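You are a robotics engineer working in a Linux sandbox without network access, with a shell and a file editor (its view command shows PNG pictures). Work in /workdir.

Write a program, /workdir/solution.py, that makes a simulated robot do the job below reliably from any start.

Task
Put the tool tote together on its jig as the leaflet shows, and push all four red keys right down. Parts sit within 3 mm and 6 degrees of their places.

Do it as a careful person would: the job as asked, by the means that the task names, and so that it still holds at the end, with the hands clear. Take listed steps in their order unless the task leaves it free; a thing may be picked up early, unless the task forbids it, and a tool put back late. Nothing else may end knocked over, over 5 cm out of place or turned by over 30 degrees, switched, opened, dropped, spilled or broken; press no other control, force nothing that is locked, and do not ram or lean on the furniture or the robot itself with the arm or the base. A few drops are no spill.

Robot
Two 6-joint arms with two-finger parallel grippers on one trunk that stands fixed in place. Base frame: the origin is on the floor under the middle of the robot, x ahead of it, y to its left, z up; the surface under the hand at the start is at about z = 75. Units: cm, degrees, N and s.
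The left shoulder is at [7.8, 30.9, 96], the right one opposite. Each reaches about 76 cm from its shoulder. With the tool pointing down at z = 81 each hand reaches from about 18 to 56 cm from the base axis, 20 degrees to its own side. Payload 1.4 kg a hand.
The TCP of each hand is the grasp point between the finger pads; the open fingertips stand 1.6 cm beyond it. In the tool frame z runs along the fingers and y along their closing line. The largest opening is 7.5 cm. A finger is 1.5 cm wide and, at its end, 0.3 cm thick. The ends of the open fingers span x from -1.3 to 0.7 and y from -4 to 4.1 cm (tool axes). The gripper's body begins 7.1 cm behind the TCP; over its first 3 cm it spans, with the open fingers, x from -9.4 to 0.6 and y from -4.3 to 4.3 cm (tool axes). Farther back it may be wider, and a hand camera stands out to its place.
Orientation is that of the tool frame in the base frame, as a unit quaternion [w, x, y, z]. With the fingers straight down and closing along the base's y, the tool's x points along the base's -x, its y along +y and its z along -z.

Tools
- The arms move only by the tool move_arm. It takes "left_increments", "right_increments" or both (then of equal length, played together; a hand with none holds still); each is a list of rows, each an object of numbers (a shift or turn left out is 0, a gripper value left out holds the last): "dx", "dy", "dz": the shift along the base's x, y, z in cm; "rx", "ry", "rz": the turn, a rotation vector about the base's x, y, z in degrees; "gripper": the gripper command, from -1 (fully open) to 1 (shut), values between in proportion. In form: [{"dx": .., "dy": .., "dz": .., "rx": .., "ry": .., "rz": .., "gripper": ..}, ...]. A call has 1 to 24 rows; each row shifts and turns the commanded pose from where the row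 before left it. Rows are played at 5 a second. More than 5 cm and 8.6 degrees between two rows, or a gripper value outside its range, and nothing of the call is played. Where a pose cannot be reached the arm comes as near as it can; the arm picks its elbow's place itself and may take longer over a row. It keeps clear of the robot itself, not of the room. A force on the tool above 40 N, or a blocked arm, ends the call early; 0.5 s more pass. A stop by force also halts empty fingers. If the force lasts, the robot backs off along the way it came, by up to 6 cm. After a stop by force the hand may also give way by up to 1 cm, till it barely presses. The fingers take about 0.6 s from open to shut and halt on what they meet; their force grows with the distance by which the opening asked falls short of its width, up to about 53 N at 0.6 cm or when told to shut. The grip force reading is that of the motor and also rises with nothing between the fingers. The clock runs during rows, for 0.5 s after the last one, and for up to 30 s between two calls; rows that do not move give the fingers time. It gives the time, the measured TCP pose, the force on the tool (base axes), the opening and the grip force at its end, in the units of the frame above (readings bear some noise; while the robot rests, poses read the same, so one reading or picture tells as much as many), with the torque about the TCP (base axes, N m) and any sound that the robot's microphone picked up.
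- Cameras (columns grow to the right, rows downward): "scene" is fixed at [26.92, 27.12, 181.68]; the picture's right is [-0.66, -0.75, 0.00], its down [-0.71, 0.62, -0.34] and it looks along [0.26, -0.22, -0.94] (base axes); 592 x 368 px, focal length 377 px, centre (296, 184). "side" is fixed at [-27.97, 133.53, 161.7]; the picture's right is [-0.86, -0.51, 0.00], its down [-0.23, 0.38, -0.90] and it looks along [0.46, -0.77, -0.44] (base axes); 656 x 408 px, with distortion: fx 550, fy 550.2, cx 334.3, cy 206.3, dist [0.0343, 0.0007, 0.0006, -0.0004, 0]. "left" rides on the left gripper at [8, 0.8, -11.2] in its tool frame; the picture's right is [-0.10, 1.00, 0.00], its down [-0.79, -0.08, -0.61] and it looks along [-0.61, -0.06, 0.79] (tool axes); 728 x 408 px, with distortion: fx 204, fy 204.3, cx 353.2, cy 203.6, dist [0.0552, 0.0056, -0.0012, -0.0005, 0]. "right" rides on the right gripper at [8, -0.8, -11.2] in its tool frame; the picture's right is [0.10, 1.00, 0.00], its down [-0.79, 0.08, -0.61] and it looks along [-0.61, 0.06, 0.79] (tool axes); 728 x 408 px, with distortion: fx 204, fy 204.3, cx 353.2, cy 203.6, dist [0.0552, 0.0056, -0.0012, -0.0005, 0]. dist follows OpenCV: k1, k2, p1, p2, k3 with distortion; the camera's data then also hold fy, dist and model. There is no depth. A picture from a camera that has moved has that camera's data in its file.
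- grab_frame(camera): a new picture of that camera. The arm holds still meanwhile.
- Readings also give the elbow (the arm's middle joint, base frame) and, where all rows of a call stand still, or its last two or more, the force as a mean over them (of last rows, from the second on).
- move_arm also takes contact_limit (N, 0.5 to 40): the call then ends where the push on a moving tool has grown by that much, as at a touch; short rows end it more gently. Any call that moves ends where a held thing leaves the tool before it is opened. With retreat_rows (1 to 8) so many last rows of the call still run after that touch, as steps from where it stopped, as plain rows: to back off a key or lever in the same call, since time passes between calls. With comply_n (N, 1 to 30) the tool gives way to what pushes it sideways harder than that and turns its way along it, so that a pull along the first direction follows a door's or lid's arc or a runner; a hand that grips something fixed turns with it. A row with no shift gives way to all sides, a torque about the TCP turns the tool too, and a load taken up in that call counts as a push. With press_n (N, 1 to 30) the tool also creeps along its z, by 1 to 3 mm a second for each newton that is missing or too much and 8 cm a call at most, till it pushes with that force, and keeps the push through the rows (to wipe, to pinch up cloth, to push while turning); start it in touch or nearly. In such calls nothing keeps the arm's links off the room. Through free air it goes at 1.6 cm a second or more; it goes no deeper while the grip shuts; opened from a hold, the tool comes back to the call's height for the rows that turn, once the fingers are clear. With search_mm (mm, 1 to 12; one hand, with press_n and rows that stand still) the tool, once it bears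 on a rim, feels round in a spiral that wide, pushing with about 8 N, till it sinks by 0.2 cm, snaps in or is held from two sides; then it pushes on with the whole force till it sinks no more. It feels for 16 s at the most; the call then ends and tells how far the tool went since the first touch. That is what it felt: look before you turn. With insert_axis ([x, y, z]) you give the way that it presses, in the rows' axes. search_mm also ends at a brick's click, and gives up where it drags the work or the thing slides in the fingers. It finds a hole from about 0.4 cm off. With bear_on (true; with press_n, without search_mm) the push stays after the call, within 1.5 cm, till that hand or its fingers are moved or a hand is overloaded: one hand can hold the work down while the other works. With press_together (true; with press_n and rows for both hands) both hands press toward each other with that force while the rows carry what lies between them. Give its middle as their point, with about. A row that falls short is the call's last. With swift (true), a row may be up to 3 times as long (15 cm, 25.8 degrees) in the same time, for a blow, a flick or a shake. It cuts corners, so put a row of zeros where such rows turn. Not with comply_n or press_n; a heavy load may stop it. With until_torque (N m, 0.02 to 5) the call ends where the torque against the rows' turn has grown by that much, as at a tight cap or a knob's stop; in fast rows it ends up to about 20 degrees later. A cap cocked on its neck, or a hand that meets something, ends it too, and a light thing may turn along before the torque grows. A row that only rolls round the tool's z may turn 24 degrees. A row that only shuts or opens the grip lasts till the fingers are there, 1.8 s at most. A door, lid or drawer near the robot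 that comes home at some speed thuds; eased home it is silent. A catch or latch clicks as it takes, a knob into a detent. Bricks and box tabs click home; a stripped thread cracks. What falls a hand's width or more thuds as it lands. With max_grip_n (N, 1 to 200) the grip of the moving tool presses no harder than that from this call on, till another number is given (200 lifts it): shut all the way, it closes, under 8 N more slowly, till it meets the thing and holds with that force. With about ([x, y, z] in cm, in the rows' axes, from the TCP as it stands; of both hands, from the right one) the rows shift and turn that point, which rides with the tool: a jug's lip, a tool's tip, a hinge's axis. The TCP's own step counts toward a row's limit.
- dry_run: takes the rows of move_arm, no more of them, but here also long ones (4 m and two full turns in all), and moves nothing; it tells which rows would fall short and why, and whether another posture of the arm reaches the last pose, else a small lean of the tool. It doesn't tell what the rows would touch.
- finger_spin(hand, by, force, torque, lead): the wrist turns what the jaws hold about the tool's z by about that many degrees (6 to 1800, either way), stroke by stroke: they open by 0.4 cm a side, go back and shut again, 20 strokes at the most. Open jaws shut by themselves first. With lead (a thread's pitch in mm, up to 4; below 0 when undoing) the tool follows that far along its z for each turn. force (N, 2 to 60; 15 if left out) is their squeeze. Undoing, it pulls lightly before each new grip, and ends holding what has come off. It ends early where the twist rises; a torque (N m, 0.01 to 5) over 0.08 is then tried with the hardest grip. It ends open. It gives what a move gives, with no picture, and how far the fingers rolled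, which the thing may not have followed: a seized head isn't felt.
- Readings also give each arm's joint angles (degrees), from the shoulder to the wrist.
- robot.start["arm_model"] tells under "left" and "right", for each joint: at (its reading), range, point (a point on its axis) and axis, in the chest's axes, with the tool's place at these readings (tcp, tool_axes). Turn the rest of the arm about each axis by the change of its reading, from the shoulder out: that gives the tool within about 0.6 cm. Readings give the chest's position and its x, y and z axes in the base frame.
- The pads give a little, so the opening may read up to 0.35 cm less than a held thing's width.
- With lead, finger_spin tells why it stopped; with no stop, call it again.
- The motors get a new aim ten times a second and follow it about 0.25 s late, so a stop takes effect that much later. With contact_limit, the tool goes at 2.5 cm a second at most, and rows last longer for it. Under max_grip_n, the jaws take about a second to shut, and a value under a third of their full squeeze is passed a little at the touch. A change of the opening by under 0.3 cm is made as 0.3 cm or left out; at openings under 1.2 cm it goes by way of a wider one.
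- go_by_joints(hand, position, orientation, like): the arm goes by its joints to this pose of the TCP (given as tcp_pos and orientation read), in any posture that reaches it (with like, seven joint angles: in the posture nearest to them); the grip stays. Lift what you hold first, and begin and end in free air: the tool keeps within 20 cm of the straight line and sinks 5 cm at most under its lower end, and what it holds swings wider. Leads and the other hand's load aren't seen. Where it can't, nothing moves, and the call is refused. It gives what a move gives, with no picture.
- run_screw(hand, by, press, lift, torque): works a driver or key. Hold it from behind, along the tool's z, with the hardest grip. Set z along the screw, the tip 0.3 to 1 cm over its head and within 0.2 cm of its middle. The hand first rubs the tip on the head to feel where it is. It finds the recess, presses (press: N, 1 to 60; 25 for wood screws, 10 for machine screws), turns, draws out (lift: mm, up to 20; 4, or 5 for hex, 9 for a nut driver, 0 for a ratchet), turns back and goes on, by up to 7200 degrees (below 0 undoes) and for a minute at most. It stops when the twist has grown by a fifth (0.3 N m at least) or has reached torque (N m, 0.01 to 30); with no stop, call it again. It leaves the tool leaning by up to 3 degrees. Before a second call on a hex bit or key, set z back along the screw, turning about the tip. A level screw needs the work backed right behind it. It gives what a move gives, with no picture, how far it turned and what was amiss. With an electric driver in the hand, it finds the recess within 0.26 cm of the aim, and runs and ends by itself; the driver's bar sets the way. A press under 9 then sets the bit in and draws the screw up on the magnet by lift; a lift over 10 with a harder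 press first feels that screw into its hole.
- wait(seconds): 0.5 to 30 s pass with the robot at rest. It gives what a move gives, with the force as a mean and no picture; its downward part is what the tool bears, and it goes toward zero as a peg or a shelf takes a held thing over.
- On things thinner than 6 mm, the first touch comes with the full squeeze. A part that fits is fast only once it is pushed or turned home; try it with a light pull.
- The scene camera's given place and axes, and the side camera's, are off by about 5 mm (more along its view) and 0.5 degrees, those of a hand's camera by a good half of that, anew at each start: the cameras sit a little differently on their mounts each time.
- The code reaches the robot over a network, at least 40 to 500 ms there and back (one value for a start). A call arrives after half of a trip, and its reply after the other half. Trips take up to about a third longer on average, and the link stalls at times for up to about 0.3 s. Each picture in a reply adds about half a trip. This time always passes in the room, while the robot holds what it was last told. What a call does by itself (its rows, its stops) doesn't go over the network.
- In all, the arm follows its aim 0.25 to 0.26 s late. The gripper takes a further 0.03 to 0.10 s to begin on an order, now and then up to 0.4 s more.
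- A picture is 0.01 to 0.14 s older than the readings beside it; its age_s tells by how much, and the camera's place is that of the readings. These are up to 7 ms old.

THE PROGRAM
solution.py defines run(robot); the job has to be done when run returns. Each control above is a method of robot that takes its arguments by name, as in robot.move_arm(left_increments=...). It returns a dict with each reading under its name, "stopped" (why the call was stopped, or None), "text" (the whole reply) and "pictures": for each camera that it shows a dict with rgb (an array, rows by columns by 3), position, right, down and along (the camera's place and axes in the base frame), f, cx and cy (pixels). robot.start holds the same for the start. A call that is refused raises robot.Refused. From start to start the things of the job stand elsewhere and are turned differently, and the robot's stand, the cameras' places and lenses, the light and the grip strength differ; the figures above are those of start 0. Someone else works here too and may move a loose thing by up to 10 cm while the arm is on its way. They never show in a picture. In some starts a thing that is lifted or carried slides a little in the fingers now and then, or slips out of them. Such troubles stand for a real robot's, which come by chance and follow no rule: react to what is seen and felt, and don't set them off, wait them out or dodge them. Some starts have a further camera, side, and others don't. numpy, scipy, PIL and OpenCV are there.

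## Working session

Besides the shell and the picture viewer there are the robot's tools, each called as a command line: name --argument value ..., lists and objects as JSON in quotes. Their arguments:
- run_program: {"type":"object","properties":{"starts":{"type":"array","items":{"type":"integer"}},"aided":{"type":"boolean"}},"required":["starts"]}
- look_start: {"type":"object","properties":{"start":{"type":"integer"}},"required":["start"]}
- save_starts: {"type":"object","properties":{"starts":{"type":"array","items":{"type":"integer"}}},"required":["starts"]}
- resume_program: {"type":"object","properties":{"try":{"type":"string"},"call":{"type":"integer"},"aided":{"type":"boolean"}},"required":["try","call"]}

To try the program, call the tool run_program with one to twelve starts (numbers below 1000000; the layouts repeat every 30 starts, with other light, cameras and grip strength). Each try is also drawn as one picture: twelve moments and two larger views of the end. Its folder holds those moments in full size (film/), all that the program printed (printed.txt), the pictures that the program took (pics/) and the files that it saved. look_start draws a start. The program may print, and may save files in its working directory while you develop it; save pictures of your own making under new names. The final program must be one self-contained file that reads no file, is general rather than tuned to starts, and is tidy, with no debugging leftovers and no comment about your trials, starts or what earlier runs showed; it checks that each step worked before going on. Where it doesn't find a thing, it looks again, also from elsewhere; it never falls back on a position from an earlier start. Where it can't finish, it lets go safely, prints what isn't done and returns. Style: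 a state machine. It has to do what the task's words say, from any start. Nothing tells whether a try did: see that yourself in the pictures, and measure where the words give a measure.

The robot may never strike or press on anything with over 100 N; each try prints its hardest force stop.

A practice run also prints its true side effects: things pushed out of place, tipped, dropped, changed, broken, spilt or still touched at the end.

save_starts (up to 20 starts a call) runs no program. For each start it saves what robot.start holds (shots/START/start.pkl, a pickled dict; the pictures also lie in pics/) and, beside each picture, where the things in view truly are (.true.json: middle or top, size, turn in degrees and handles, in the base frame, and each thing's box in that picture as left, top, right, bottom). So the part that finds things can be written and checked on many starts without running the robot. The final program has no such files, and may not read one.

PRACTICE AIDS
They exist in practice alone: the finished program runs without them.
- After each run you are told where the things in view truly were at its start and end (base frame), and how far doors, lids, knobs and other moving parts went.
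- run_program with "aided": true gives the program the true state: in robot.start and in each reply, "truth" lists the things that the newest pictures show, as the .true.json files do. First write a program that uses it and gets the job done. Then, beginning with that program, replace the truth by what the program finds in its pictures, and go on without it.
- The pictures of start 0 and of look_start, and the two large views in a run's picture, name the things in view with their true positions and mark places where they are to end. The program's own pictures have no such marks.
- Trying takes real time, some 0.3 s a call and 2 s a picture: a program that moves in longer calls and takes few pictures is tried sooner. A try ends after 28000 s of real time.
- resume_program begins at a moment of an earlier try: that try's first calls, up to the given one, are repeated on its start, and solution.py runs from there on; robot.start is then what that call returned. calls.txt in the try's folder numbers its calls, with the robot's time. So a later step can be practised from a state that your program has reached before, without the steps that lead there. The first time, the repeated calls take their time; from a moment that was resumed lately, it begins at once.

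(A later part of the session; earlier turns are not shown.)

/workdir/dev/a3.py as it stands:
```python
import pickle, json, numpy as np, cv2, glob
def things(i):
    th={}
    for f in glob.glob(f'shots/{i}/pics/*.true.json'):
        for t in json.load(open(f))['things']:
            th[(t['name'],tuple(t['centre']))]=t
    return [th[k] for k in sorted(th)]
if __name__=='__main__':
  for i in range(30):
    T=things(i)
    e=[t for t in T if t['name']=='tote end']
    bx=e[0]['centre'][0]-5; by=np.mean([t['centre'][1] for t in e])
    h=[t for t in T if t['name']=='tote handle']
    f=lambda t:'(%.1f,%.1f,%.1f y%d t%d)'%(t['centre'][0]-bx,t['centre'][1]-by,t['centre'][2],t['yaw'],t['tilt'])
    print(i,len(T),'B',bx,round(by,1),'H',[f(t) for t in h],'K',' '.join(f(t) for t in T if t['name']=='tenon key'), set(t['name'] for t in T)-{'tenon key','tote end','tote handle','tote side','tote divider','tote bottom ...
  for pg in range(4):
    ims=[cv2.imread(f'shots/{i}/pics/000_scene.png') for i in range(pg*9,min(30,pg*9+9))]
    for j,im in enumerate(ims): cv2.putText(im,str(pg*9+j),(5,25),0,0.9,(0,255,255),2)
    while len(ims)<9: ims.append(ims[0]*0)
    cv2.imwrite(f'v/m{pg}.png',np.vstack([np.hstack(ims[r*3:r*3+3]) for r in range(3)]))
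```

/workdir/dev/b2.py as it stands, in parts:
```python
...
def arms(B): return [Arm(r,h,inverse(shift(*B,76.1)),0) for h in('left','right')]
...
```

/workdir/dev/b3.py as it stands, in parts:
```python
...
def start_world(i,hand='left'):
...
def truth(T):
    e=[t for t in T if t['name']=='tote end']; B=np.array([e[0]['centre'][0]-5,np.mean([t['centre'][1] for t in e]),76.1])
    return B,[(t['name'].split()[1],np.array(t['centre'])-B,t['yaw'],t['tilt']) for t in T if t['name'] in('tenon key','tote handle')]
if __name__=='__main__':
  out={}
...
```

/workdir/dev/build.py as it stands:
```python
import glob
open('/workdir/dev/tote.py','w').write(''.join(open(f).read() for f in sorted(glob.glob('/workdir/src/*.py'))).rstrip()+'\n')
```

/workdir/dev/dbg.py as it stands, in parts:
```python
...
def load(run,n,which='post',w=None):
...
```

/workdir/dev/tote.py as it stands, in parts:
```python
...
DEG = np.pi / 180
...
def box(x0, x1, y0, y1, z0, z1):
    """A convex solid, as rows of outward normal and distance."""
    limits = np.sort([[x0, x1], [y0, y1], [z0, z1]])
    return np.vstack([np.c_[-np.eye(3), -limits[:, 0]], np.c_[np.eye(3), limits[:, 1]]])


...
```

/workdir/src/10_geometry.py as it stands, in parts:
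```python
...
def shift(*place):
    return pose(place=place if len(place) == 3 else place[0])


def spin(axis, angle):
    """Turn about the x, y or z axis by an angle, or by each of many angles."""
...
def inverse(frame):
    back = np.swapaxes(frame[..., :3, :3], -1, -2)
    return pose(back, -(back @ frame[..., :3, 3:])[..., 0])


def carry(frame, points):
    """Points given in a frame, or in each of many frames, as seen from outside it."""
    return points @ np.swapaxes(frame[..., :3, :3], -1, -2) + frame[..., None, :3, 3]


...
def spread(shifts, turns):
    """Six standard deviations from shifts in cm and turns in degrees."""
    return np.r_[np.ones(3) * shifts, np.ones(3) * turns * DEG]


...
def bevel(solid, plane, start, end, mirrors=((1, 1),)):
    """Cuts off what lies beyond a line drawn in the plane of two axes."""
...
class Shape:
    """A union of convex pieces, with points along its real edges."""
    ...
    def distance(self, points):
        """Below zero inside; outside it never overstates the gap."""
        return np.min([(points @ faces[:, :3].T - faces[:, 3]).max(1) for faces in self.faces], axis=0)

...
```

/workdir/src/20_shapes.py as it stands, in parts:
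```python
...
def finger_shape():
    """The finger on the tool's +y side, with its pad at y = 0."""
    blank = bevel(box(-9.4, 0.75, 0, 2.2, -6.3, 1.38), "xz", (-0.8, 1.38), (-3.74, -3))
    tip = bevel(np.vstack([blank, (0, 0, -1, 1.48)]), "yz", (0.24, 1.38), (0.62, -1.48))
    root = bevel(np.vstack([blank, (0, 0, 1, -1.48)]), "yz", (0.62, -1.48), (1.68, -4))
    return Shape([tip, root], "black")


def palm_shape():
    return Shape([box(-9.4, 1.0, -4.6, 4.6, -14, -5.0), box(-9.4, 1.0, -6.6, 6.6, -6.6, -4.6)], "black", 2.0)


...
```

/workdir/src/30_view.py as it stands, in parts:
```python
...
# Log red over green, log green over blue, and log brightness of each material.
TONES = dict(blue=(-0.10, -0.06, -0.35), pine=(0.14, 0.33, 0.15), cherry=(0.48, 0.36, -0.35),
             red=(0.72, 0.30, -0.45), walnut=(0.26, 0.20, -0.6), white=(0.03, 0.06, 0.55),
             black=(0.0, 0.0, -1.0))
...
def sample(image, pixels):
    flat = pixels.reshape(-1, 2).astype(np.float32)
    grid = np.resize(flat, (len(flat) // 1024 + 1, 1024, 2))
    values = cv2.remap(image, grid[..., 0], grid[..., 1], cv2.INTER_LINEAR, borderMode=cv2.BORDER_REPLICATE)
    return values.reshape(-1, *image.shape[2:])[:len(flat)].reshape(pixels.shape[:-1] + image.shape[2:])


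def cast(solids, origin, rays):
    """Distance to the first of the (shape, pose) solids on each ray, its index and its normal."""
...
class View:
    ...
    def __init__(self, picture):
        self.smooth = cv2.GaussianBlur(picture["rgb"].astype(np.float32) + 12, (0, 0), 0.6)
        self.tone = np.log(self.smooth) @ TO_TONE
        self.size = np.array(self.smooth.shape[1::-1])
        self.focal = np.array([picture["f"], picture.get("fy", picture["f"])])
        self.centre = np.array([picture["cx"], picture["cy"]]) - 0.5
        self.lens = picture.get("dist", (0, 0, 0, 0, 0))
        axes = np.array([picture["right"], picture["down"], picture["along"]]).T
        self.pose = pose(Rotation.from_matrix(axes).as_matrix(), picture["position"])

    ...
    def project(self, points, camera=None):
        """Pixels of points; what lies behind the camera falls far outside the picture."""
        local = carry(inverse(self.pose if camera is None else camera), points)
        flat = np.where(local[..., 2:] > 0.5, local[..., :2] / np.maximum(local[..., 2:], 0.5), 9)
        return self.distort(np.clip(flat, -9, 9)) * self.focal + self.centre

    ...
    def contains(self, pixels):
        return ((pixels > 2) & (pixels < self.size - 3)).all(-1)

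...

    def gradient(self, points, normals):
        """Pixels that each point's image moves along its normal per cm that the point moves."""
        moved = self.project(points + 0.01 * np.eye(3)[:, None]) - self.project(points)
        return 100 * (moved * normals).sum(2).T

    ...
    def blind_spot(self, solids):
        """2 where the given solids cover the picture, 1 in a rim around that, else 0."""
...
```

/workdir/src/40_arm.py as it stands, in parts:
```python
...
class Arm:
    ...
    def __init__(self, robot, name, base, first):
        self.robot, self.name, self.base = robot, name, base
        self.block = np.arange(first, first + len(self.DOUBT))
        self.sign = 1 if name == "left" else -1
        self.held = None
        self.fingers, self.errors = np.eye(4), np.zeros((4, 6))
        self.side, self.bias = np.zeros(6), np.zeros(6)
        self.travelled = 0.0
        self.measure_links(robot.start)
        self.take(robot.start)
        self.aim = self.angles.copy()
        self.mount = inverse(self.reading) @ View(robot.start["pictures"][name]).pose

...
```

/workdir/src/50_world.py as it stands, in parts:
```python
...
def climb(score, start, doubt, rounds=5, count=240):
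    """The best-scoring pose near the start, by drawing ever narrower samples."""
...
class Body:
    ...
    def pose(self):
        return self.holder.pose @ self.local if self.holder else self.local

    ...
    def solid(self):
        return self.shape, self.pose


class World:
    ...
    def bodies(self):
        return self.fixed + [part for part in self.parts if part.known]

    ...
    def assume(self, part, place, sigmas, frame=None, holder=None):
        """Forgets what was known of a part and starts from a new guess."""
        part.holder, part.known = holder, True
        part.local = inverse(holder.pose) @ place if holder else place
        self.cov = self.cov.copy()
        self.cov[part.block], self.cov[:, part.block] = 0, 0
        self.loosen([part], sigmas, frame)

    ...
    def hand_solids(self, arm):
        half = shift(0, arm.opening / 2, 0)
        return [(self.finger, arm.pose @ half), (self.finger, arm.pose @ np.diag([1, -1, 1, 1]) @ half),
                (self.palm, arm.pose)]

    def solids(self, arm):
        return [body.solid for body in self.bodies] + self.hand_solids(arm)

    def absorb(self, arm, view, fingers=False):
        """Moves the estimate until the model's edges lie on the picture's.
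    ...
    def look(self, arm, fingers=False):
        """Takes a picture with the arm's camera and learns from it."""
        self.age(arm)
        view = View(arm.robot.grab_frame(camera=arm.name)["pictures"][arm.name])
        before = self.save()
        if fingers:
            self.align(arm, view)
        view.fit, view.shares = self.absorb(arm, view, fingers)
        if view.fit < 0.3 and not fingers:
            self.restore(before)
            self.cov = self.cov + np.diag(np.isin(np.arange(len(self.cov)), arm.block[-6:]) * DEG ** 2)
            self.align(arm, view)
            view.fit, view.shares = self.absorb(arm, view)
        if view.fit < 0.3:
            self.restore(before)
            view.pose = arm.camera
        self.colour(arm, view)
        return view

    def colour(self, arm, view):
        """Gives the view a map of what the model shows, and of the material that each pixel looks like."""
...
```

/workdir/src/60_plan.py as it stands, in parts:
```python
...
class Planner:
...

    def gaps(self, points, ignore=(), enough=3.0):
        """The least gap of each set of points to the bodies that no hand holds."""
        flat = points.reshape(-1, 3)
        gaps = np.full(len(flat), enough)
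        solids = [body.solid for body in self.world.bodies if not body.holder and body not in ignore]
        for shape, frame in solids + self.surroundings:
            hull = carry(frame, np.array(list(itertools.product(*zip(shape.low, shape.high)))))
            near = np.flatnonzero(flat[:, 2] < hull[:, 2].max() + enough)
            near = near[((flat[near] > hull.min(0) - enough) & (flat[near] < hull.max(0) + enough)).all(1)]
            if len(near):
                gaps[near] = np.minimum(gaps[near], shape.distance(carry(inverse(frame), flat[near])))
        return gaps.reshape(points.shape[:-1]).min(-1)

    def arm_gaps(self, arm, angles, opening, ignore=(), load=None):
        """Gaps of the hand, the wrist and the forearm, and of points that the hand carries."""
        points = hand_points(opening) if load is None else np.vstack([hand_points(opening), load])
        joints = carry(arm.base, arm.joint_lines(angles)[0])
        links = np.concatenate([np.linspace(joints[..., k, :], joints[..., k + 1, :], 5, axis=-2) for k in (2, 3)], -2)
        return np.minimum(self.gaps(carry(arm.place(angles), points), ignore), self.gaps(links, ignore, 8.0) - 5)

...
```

View /workdir/v/a.png

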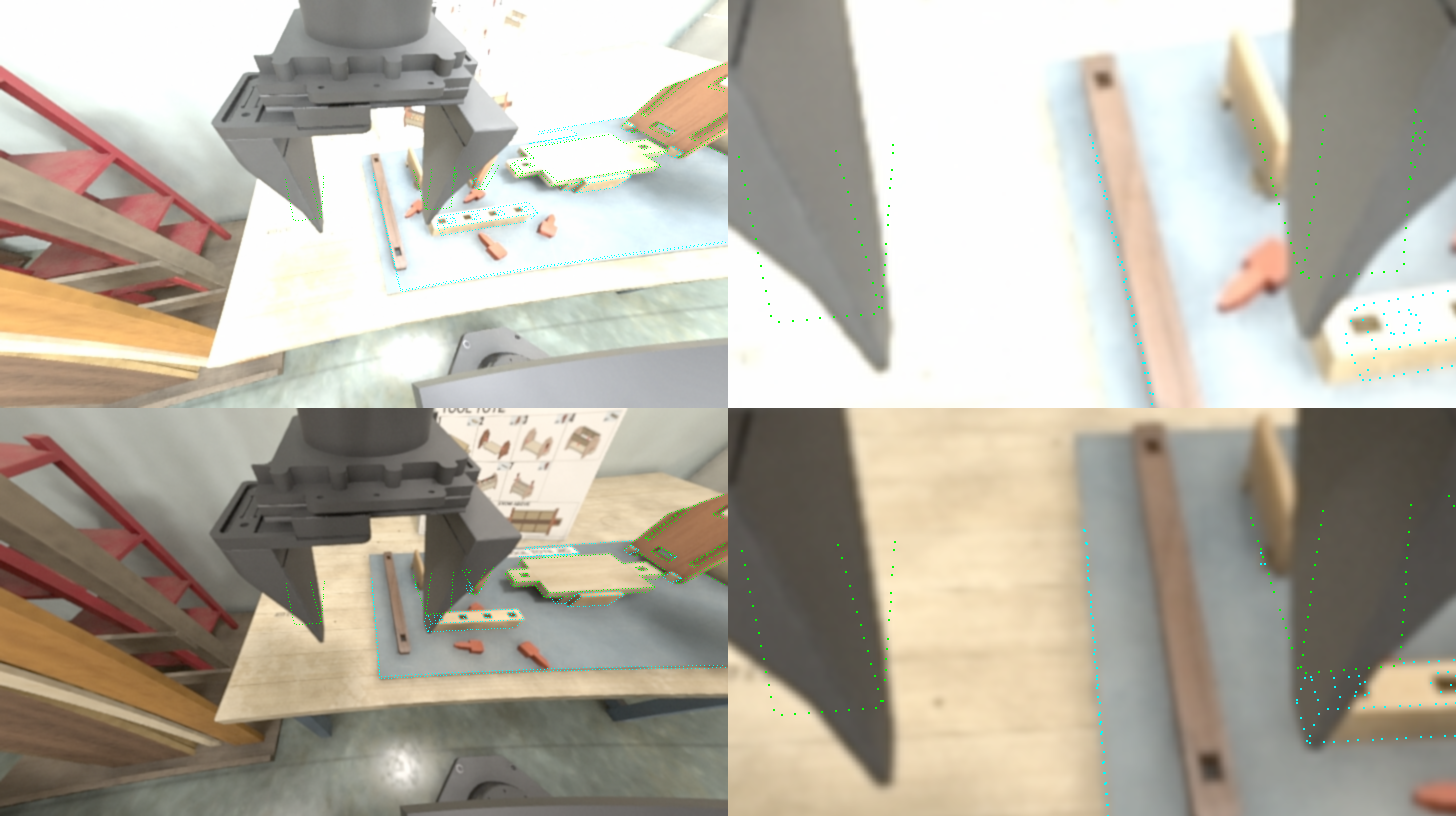

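```bash
cd /workdir; python - <<'EOF'
s=open('src/20_shapes.py').read()
a=s.index('    blank = bevel(box(-9.4, 0.75'); b=s.index('def palm_shape')
s=s[:a]+'''    tip = bevel(box(-2.72, 0.75, 0, 0.62, -1.48, 1.38), "xz", (-0.8, 1.38), (-2.72, -1.48))
    root = bevel(box(-6, 0.75, 0, 2.65, -6.3, -1.48), "xz", (-2.72, -1.48), (-3.74, -3))
    return Shape([bevel(tip, "yz", (0.24, 1.38), (0.62, -1.48)), bevel(root, "yz", (0.62, -1.48), (1.68, -4))], "black")


'''+s[b:]
open('src/20_shapes.py','w').write(s)
EOF
python dev/build.py; python - <<'EOF'
import cv2,numpy as np
for c in('left','right','scene'):
    print(c,[ (int(np.median(im)),int(100*(im.max(2)>250).mean())) for im in (cv2.imread(f'/workdir/shots/{i}/pics/000_{c}.png') for i in range(30))])
ims=[cv2.resize(cv2.imread(f'/workdir/shots/28/pics/000_{c}.png'),(728,408)) for c in('right','scene')]
cv2.imwrite('/workdir/v/a.png',np.hstack(ims))
EOF
```

```text
left [(79, 0), (98, 0), (79, 0), (79, 0), (84, 0), (90, 0), (65, 0), (106, 0), (66, 0), (82, 0), (99, 0), (96, 0), (92, 0), (91, 1), (86, 0), (107, 1), (99, 0), (76, 0), (78, 0), (102, 2), (92, 1), (79, 0), (92, 0), (93, 0), (80, 0), (101, 2), (110, 9), (86, 0), (204, 41), (96, 0)]
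right [(96, 0), (110, 0), (90, 0), (114, 0), (110, 0), (126, 0), (103, 0), (127, 0), (100, 0), (77, 0), (134, 0), (131, 0), (97, 2), (119, 0), (116, 0), (130, 1), (99, 0), (114, 0), (100, 0), (123, 0), (126, 2), (115, 0), (118, 0), (132, 0), (107, 0), (119, 0), (117, 0), (96, 0), (117, 0), (123, 0)]
scene [(112, 0), (106, 0), (101, 0), (113, 1), (126, 4), (160, 14), (109, 0), (141, 8), (114, 0), (108, 0), (144, 0), (129, 4), (122, 1), (128, 2), (118, 1), (122, 2), (114, 1), (115, 1), (115, 0), (148, 6), (116, 0), (130, 1), (149, 5), (143, 2), (134, 6), (123, 1), (135, 0), (127, 1), (131, 1), (151, 6)]
```

View /workdir/v/a.png

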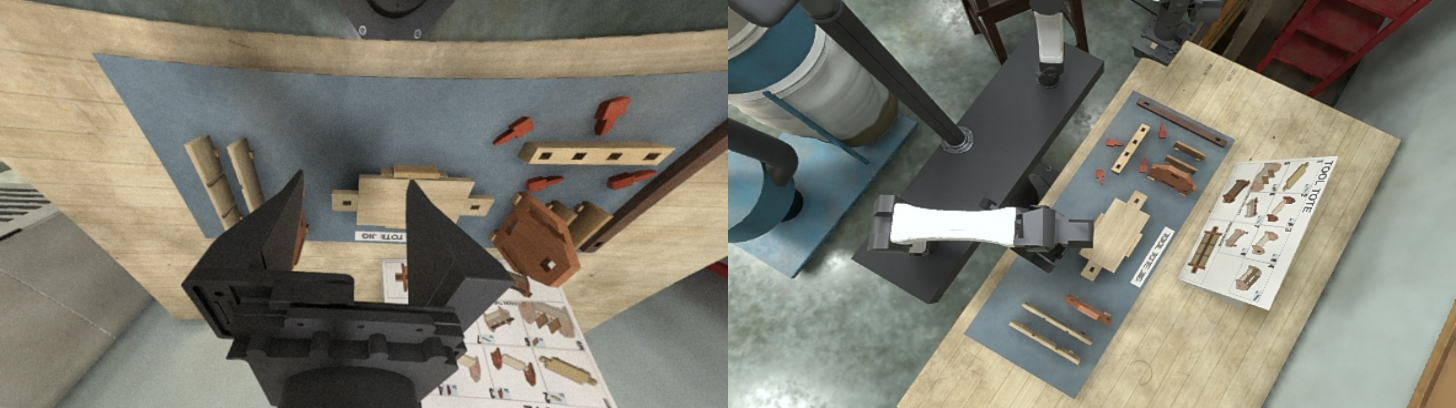

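```bash
cd /workdir; OMP_NUM_THREADS=1 python dev/b3.py | cut -c1-28 | paste - - - - ; python - <<'EOF'
import pickle,numpy as np
np.set_printoptions(precision=2,suppress=True,linewidth=220)
o=pickle.load(open('/workdir/dev/tones.pkl','rb'))
for m in('blue','pine','cherry','red','walnut','black'):
    t=np.vstack([d[m]-np.median(d['blue'],0)+(-.1,0,0) for i,d in o.items() if i!=28]); q=[2,10,50,90,98]
    print(m,'hue',np.percentile(np.degrees(np.arctan2(t[:,1],t[:,0])),q),'mag',np.percentile(np.hypot(t[:,0],t[:,1]),q),'lum',np.percentile(t[:,2],q))
EOF
```

```text
0 0.76 [-0.12  0.    0.12] b	1 0.82 [-0.56 -0.21  0.1 ] b	2 0.69 [ 0.02  0.05 -0.26] b	3 0.77 [-0.06 -0.06 -0.22] b
4 0.75 [0.06 0.1  0.09] blu[	5 0.73 [0.03 0.21 0.39] blu[	6 0.72 [ 0.08 -0.17 -0.2 ] b	7 0.79 [-0.18 -0.12  0.18] b
8 0.75 [ 0.14 -0.31 -0.07] b	9 0.78 [-0.01  0.15 -0.15] b	10 0.65 [-0.12 -0.01  0.5 ] 	11 0.77 [ 0.04  0.11 -0.11] 
12 0.71 [ 0.01  0.15 -0.16] 	13 0.72 [ 0.04  0.05 -0.14] 	14 0.71 [ 0.29 -0.09 -0.14] 	15 0.70 [-0.04  0.06 -0.36] 
16 0.84 [-0.29  0.09 -0.19] 	17 0.75 [ 0.09 -0.21 -0.07] 	18 0.66 [-0.09 -0.2   0.15] 	19 0.81 [-0.05  0.27 -0.14] 
20 0.76 [ 0.22  0.08 -0.39] 	21 0.68 [-0.04 -0.27 -0.15] 	22 0.78 [-0.21  0.09  0.63] 	23 0.77 [-0.02 -0.05  0.06] 
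24 0.77 [ 0.14  0.06 -0.06] 	25 0.76 [-0.39 -0.03  0.38] 	26 0.67 [ 0.61 -0.12 -0.36] 	27 0.65 [-0.09  0.02  0.12] 
28 0.49 [ 0.18  0.02 -0.12] 	29 0.77 [-0.25  0.07 -0.11] 		
blue hue [-179.45 -177.47    7.19  176.83  179.42] mag [0.06 0.07 0.1  0.12 0.13] lum [-0.52 -0.29  0.    0.12  0.17]
pine hue [62.96 65.7  69.63 72.62 76.15] mag [0.22 0.24 0.27 0.35 0.42] lum [-0.76 -0.38  0.3   0.41  0.47]
cherry hue [39.77 41.71 43.88 45.91 47.62] mag [0.42 0.49 0.53 0.55 0.56] lum [-0.75 -0.6  -0.4  -0.29 -0.1 ]
red hue [18.3  21.03 24.5  28.65 70.05] mag [0.09 0.43 0.64 0.74 0.8 ] lum [-1.21 -0.89 -0.25 -0.07  0.09]
walnut hue [40.85 42.82 45.75 50.27 59.71] mag [0.12 0.18 0.26 0.31 0.34] lum [-0.91 -0.54 -0.24 -0.09 -0.02]
black hue [ 43.71  69.82  93.5  129.73 144.26] mag [0.02 0.03 0.06 0.17 0.25] lum [-1.24 -0.98 -0.65  0.46  0.63]
```

```bash
cd /workdir/src; python - <<'EOF'
s=open('30_view.py').read()
a=s.index('TONES = dict'); b=s.index('TO_TONE')
s=s[:a]+'''TONES = dict(blue=(-0.10, 0.0, -0.35), pine=(0.10, 0.27, 0.1), cherry=(0.40, 0.37, -0.35),
             red=(0.62, 0.28, -0.45), walnut=(0.20, 0.20, -0.6), white=(0.02, 0.08, 0.5),
             black=(0.0, 0.04, -1.0))
# Range of hue in degrees, and range of saturation.
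COLOURS = dict(red=(8, 34, 0.36, 2), cherry=(35, 54, 0.39, 0.9), walnut=(33, 57, 0.12, 0.39),
               pine=(57, 90, 0.15, 0.7))
'''+s[b:]
s=s.replace('''    def gradient(self''','''    def looks_like(self, material):
        first, second = (self.tone[..., k] - self.tint[k] for k in (0, 1))
        hue, saturation = np.arctan2(second, first) / DEG, np.hypot(first, second)
        hue_from, hue_to, palest, deepest = COLOURS[material]
        return (hue > hue_from) & (hue < hue_to) & (saturation > palest) & (saturation < deepest)

    def gradient(self''')
s=s.replace('''        self.lens = ''','''        self.tint = np.zeros(2)
        self.lens = ''')
open('30_view.py','w').write(s)
s=open('50_world.py').read()
s=s[:s.index('        self.colour(arm, view)')]+'''        self.balance(arm, view)
        return view

    def balance(self, arm, view):
        """Takes the camera's colour cast from the blue of the board."""
        pixels = view.grid(16).reshape(-1, 2)
        on_board = cast(self.solids(arm), view.pose[:3, 3], view.rays(pixels))[1] == 0
        if on_board.sum() > 60:
            arm.tint = np.median(sample(view.tone, pixels[on_board]), axis=0)[:2] - TONES["blue"][:2]
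        view.tint = arm.tint

    def presence(self, arm, view, part):
        """The share of the part's pixels that have its colour, or None if too little of it shows."""
        outline = view.project(carry(part.pose, part.shape.outline))
        low, high = np.clip([outline.min(0), outline.max(0)], 3, view.size - 4)
        pixels = np.stack(np.meshgrid(*np.linspace(low, high, 45).T), -1).reshape(-1, 2)
        which = cast(self.solids(arm), view.pose[:3, 3], view.rays(pixels))[1].reshape(45, 45)
        inner = cv2.erode((which == self.bodies.index(part)).astype(np.uint8), np.ones((3, 3))).ravel() > 0
        if inner.mean() * np.prod(high - low) < 40:
            return None
        return sample(view.looks_like(part.shape.material).astype(np.float32), pixels[inner]).mean()

    def gaps(self, points, ignore=(), enough=3.0, more=()):
        """The gap from each point to the bodies that no hand holds, and to further solids."""
        flat = points.reshape(-1, 3)
        gaps = np.full(len(flat), float(enough))
        for shape, frame in [body.solid for body in self.bodies if not body.holder and body not in ignore] + [*more]:
            hull = carry(frame, np.array(list(itertools.product(*zip(shape.low, shape.high)))))
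            near = np.flatnonzero(flat[:, 2] < hull[:, 2].max() + enough)
            near = near[((flat[near] > hull.min(0) - enough) & (flat[near] < hull.max(0) + enough)).all(1)]
            if len(near):
                gaps[near] = np.minimum(gaps[near], shape.distance(carry(inverse(frame), flat[near])))
        return gaps.reshape(points.shape[:-1])


class Finder:
    """Looks in one picture for a part whose place is not known, by its colour and its silhouette."""

    def __init__(self, world, arm, view, part):
        self.world, self.view, self.shape = world, view, part.shape
        self.eye, solids = view.pose[:3, 3], world.solids(arm)
        grid = view.grid(4)
        self.depth = cast(solids, self.eye, view.rays(grid.reshape(-1, 2)))[0].reshape(grid.shape[:2])
        self.depth = cv2.erode(np.minimum(self.depth, 999).astype(np.float32), np.ones((2, 2)))
        alike = view.looks_like(part.shape.material).astype(np.uint8)
        self.off_colour = np.minimum(cv2.distanceTransform(1 - alike, cv2.DIST_L2, 3) / 3, 1)
        explained = view.blind_spot([solid for solid in solids if solid[0].material == part.shape.material]) > 0
        explained |= view.blind_spot(world.hand_solids(arm)) > 1
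        self.patches = cv2.morphologyEx(alike * ~explained, cv2.MORPH_OPEN, np.ones((3, 3)))
        self.probes = part.shape.outline[::len(part.shape.outline) // 70 + 1]

    def on_level(self, rays, height):
        return self.eye + rays * ((height - self.eye[2]) / np.minimum(rays[:, 2:], -1e-3))

    def patch_rays(self):
        """Rays through each unexplained patch of the right colour over the work area, largest first."""
        count, labels = cv2.connectedComponents(self.patches)
        found = []
        for label in np.flatnonzero(np.bincount(labels.ravel())[1:] > 30) + 1:
            rays = self.view.rays(np.argwhere(labels == label)[:, ::-1].astype(float))
            spots = self.on_level(rays, 1.0)
            rim = 0 if self.shape.material == "pine" else 16
            rays = rays[(np.abs(spots[:, 0] + 2.5) < 17 + rim) & (np.abs(spots[:, 1]) < 45.5 + rim)]
            if len(rays) > 30:
                found.append(rays)
        return sorted(found, key=len, reverse=True)[:4]

    def score(self, rays, frames):
        """The share of the rays that each pose covers, less what it puts where the part cannot be."""
        back = inverse(frames)
        origins = np.repeat(carry(back, self.eye[None]), len(rays), axis=1)
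        directions = rays @ frames[:, :3, :3]
        covered = np.isfinite(self.shape.cast(origins.reshape(-1, 3), directions.reshape(-1, 3))[0])
        points = carry(frames, self.probes)
        pixels = self.view.project(points)
        shows = sample(self.depth, pixels / 4) > np.linalg.norm(points - self.eye, axis=-1) - 0.4
        wrong = np.where(shows & self.view.contains(pixels), sample(self.off_colour, pixels), 0.15)
        sunk = np.minimum(-self.world.gaps(points, enough=0), 0.5)
        return covered.reshape(len(frames), -1).mean(1) - 2 * wrong.mean(1) - 4 * sunk.mean(1)

    def best(self, rests, tilt):
        """The likeliest pose among the ways that the part can rest, or None."""
        middle = (self.shape.low + self.shape.high) / 2
        size = np.linalg.norm(self.shape.high - middle)
        headings = spin("z", np.linspace(0, 2 * np.pi, int(9 * size), endpoint=False))
        for patch in self.patch_rays():
            rays, results = patch[::len(patch) // 160 + 1], []
            for rest in rests:
                height = carry(rest, middle[None])[0, 2]
                spots = self.on_level(patch, height)
                spots = spots[np.unique(np.floor(spots[:, :2] / (0.4 + size / 25)), axis=0, return_index=True)[1]]
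                centred = pose(rest[:3, :3]) @ shift(-middle)
                frames = (shift(spots[::len(spots) // 70 + 1])[:, None] @ headings).reshape(-1, 4, 4)
                scores = np.concatenate([self.score(rays[::3], batch @ centred)
                                         for batch in np.array_split(frames, len(frames) // 1500 + 1)])
                for start in frames[np.argsort(-scores)[:2]]:
                    doubt = np.diag(spread((0.3, 0.3, 0.02 * tilt[0]), (*tilt, 20 / size)) ** 2)
                    frame = climb(lambda trials: self.score(rays, trials @ centred), start, doubt, 4, 120) @ centred
                    results.append((self.score(rays, frame[None])[0], frame))
            score, frame = max(results, key=lambda result: result[0])
            if score > 0.1:
                self.result = score
                return frame
        return None

'''
open('50_world.py','w').write(s)
s=open('40_arm.py').read()
s=s.replace("self.travelled = 0.0\n        self.measure","self.travelled, self.tint = 0.0, np.zeros(2)\n        self.measure")
open('40_arm.py','w').write(s)
s=open('60_plan.py').read()
a=s.index('    def gaps(self'); b=s.index('    def arm_gaps')
s=s[:a]+'''    def gaps(self, points, ignore=(), enough=3.0):
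        return self.world.gaps(points, ignore, enough, self.surroundings).min(-1)

'''+s[b:]
open('60_plan.py','w').write(s)
EOF
cd ..; python dev/build.py; cat > dev/b5.py <<'EOF'
import sys; sys.path.insert(0,'dev')
from b3 import *
KR=[shift(0,0,.7)@spin('x',-90*DEG),shift(0,0,1.1)@spin('y',90*DEG),shift(0,0,2.8)]
HR=[shift(0,0,.8),shift(0,0,1.1)@spin('x',90*DEG)]
def report(w,tr):
    out=[]
    for p in w.parts[7:]:
        if not p.known: out.append('-'); continue
        c=min([t for t in tr if t[0]==p.name],key=lambda t:np.linalg.norm(t[1]-p.pose[:3,3])); ax=p.pose[:3,0] if p.name=='handle' else -p.pose[:3,2]
        dy=(np.degrees(np.arctan2(ax[1],ax[0]))-c[2]+180)%360-180
        if p.name=='handle': dy=(dy+90)%180-90
        out.append('%.1f/%d'%(np.linalg.norm(c[1]-p.pose[:3,3]),dy)+('(t%d:%d)'%(c[3],np.degrees(np.arccos(abs(p.pose[2,2])))) if p.name=='handle' and c[3] else '')+('U' if p.name=='key' and abs(ax[2])>.7 else 'E' if p.name=='key' and abs(p.pose[2,0])>.7 else ''))
    return out
if __name__=='__main__':
  for i in (map(int,sys.argv[1:]) if len(sys.argv)>1 else range(30)):
    w=start_world(i); L=w.arms[0]; v=w.look(L,True); B,tr=truth(things(i)); t=time.time(); sc=[]
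    for p in w.parts[7:]:
        F=Finder(w,L,v,p); T=F.best(*((HR,(8,1)) if p.name=='handle' else (KR,(1,1))))
        if T is not None: w.assume(p,T,spread((.3,.3,.1),(2,2,5))); sc.append(F.result)
    t=time.time()-t; r0=report(w,tr); w.absorb(L,v)
    print(i,'%.1fs'%t,*r0,'|',*report(w,tr),np.array(sc),[round(float(w.presence(L,v,p) or -1),1) for p in w.parts[7:] if p.known])
EOF
OMP_NUM_THREADS=1 python dev/b5.py
```

```text
0 3.0s 0.8/0 0.1/-5 0.7/-3E 1.0/0E - | 0.8/0 0.1/-3 0.6/-5E 1.0/1E - [0.75 0.68 0.78 0.7 ] [1.0, 0.9, 0.8, 0.9]
1 3.1s 0.6/0 0.4/-6E 0.4/-6E 0.2/3 0.8/-2E | 0.7/0 0.5/-4E 0.4/-5E 0.1/1 0.6/-1E [0.8  0.63 0.62 0.72 0.75] [1.0, 0.9, 1.0, 0.9, 0.9]
2 2.5s 0.9/0 0.8/-9E 0.4/1 0.3/2 - | 0.9/0 0.9/-7E 0.3/1 0.1/1 - [0.75 0.7  0.78 0.73] [1.0, 0.9, 1.0, 0.9]
3 3.1s 0.6/0 0.1/-42 0.0/-2 0.9/1E 0.6/-9E | 0.6/1 0.2/-44 0.1/-1 0.9/0E 0.5/-9E [0.78 0.7  0.66 0.69 0.76] [1.0, 0.9, 0.9, 0.8, 0.8]
4 2.6s 1.8/0 3.4/17U 0.7/-151E 3.2/-57U - | 1.7/0 3.4/27U 0.6/-150E 3.2/-66U - [0.68 0.66 0.66 0.7 ] [1.0, 0.8, 1.0, 0.8]
5 2.9s 0.8/0(t7:84) 0.5/-1E 0.1/0 4.3/0E 0.3/-8 | 0.9/1(t7:82) 0.5/1E 0.2/0 4.4/0E 0.1/-6 [0.8  0.59 0.66 0.6  0.72] [1.0, 0.9, 1.0, 0.6, 0.8]
6 3.3s 0.9/1(t8:87) 0.3/56 0.3/0 0.6/7E 5.0/-1 | 0.9/1(t8:86) 0.3/57 0.2/0 0.5/6E 5.0/-1 [0.77 0.62 0.66 0.73 0.65] [1.0, 0.9, 1.0, 1.0, 0.6]
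7 2.8s 0.5/0(t7:79) 0.1/-66 0.1/0 0.5/3E 0.1/0 | 0.6/0(t7:82) 0.1/-66 0.0/-1 0.4/5E 0.2/1 [0.78 0.61 0.67 0.65 0.69] [1.0, 1.0, 1.0, 0.9, 0.7]
8 2.4s 0.8/0 0.7/4E 0.7/-11E 0.4/1 - | 0.8/0 0.8/1E 0.7/-9E 0.2/1 - [0.78 0.69 0.76 0.72] [1.0, 0.8, 0.9, 0.8]
9 2.8s 0.3/0 0.2/2 0.5/-8 0.5/11E 0.3/-2 | 0.3/0 0.1/0 0.1/-5 0.4/10E 0.1/-2 [0.74 0.64 0.74 0.76 0.73] [1.0, 0.9, 0.9, 0.9, 0.7]
10 2.2s 0.6/0 0.6/3E 0.4/1 0.3/-99E - | 0.6/0 0.7/2E 0.3/0 0.4/-96E - [0.79 0.7  0.55 0.77] [1.0, 0.9, 0.9, 0.8]
11 2.6s 1.7/0 0.1/0 0.0/-3 0.3/-4 1.9/-84 | 1.8/0 0.1/0 0.0/-1 0.2/-4 1.9/-85 [0.73 0.66 0.68 0.73 0.73] [0.8, 0.9, 0.9, 0.9, 0.7]
12 2.4s 1.0/1 0.5/-29E 0.7/1E 0.2/5 - | 1.1/1 0.5/-32E 0.7/1E 0.1/3 - [0.73 0.67 0.71 0.75] [1.0, 0.8, 0.8, 0.9]
13 2.4s 0.7/0 0.6/6E 0.3/1 0.3/-34 - | 0.7/1 0.5/6E 0.2/0 0.3/-33 - [0.81 0.61 0.65 0.65] [1.0, 0.9, 0.9, 0.6]
14 3.1s 0.3/0 0.1/-1 0.1/1 0.1/-1 0.8/1E | 0.2/-1 0.1/-1 0.1/0 0.1/0 0.8/2E [0.77 0.65 0.6  0.6  0.74] [1.0, 1.0, 0.9, 1.0, 0.9]
15 2.9s 0.7/0 0.4/0E 0.8/-3E 0.2/0 - | 0.8/1 0.5/0E 0.8/0E 0.2/-1 - [0.74 0.28 0.68 0.72] [1.0, 0.9, 0.9, 0.9]
16 3.0s 0.5/0 0.4/-5E 2.1/-83U 2.1/-159U 0.2/0 | 0.3/0 0.4/-3E 2.1/-96U 2.1/-161U 0.1/0 [0.79 0.62 0.56 0.53 0.72] [1.0, 0.9, 0.9, 0.9, 1.0]
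17 2.7s 1.1/0(t31:15) 0.1/-3 0.1/-2 0.4/-168E 0.2/2 | 1.0/0(t31:15) 0.1/-1 0.1/0 0.4/-168E 0.1/3 [0.72 0.58 0.6  0.74 0.69] [0.9, 0.9, 0.9, 0.7, 0.7]
18 2.1s 0.9/0 0.2/-6 2.5/-89U - - | 0.9/1 0.2/-3 2.5/-99U - - [0.81 0.66 0.61] [1.0, 0.9, 0.8]
19 2.5s 0.4/0 2.5/159U 3.2/69U 0.4/1 - | 0.4/0 2.6/162U 3.2/61U 0.3/1 - [0.78 0.57 0.62 0.72] [1.0, 0.8, 0.9, 0.9]
20 1.8s 0.5/1(t9:85) 0.6/-9E 0.5/-166E - - | 0.4/0(t9:86) 0.6/-8E 0.5/-166E - - [0.79 0.66 0.71] [1.0, 0.8, 0.5]
21 2.8s 0.7/0 0.2/-2 0.4/-178E 0.6/-8E 1.9/105 | 0.9/0 0.3/-1 0.5/-176E 0.6/-8E 1.8/106 [0.85 0.66 0.58 0.72 0.7 ] [0.9, 0.9, 0.7, 0.8, 0.4]
22 3.3s 0.9/0 0.0/-3 0.5/-4E 0.1/2 0.9/28E | 0.9/0 0.0/-2 0.6/-3E 0.0/0 0.9/28E [0.74 0.55 0.64 0.67 0.71] [1.0, 0.9, 0.9, 0.9, 0.7]
23 2.9s 0.7/0 0.2/-5 0.1/72 0.4/-4E 0.3/-92E | 0.6/0 0.1/-2 0.1/69 0.5/-4E 0.2/-90E [0.78 0.58 0.59 0.75 0.76] [1.0, 0.9, 0.9, 0.9, 0.9]
24 2.6s 1.9/0 1.8/80E 0.5/3E 0.8/-2E - | 1.8/0 1.7/78E 0.4/4E 0.8/0E - [0.71 0.6  0.72 0.76] [0.9, 0.8, 0.9, 0.8]
25 2.4s 0.5/0(t13:89) 0.6/3E 0.1/7 1.2/-17E - | 0.6/1(t13:89) 0.7/3E 0.1/4 1.2/-16E - [0.79 0.77 0.72 0.75] [1.0, 0.9, 0.9, 0.7]
26 2.8s 0.9/0 0.6/4E 0.3/3 0.1/-3 2.6/-162U | 0.9/1 0.6/3E 0.1/2 0.2/-1 2.7/-156U [0.78 0.67 0.66 0.75 0.73] [1.0, 0.9, 0.9, 0.8, 0.7]
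27 2.7s 0.7/0 0.8/3E 0.6/-5E 0.2/0 - | 0.8/0 0.8/2E 0.7/-4E 0.2/1 - [0.77 0.68 0.64 0.66] [1.0, 0.9, 0.9, 0.9]
28 2.7s 3.1/0 1.8/-8 1.6/177E 1.3/4 - | 3.2/0 1.6/-3 1.7/177E 1.4/0 - [0.76 0.27 0.73 0.54] [0.9, 0.4, 0.8, 0.6]
29 2.8s 0.7/0 0.1/1 0.1/-2 0.2/0 0.6/4E | 0.7/0 0.2/1 0.1/0 0.1/0 0.6/3E [0.71 0.68 0.61 0.7  0.82] [1.0, 1.0, 1.0, 1.0, 0.8]
```

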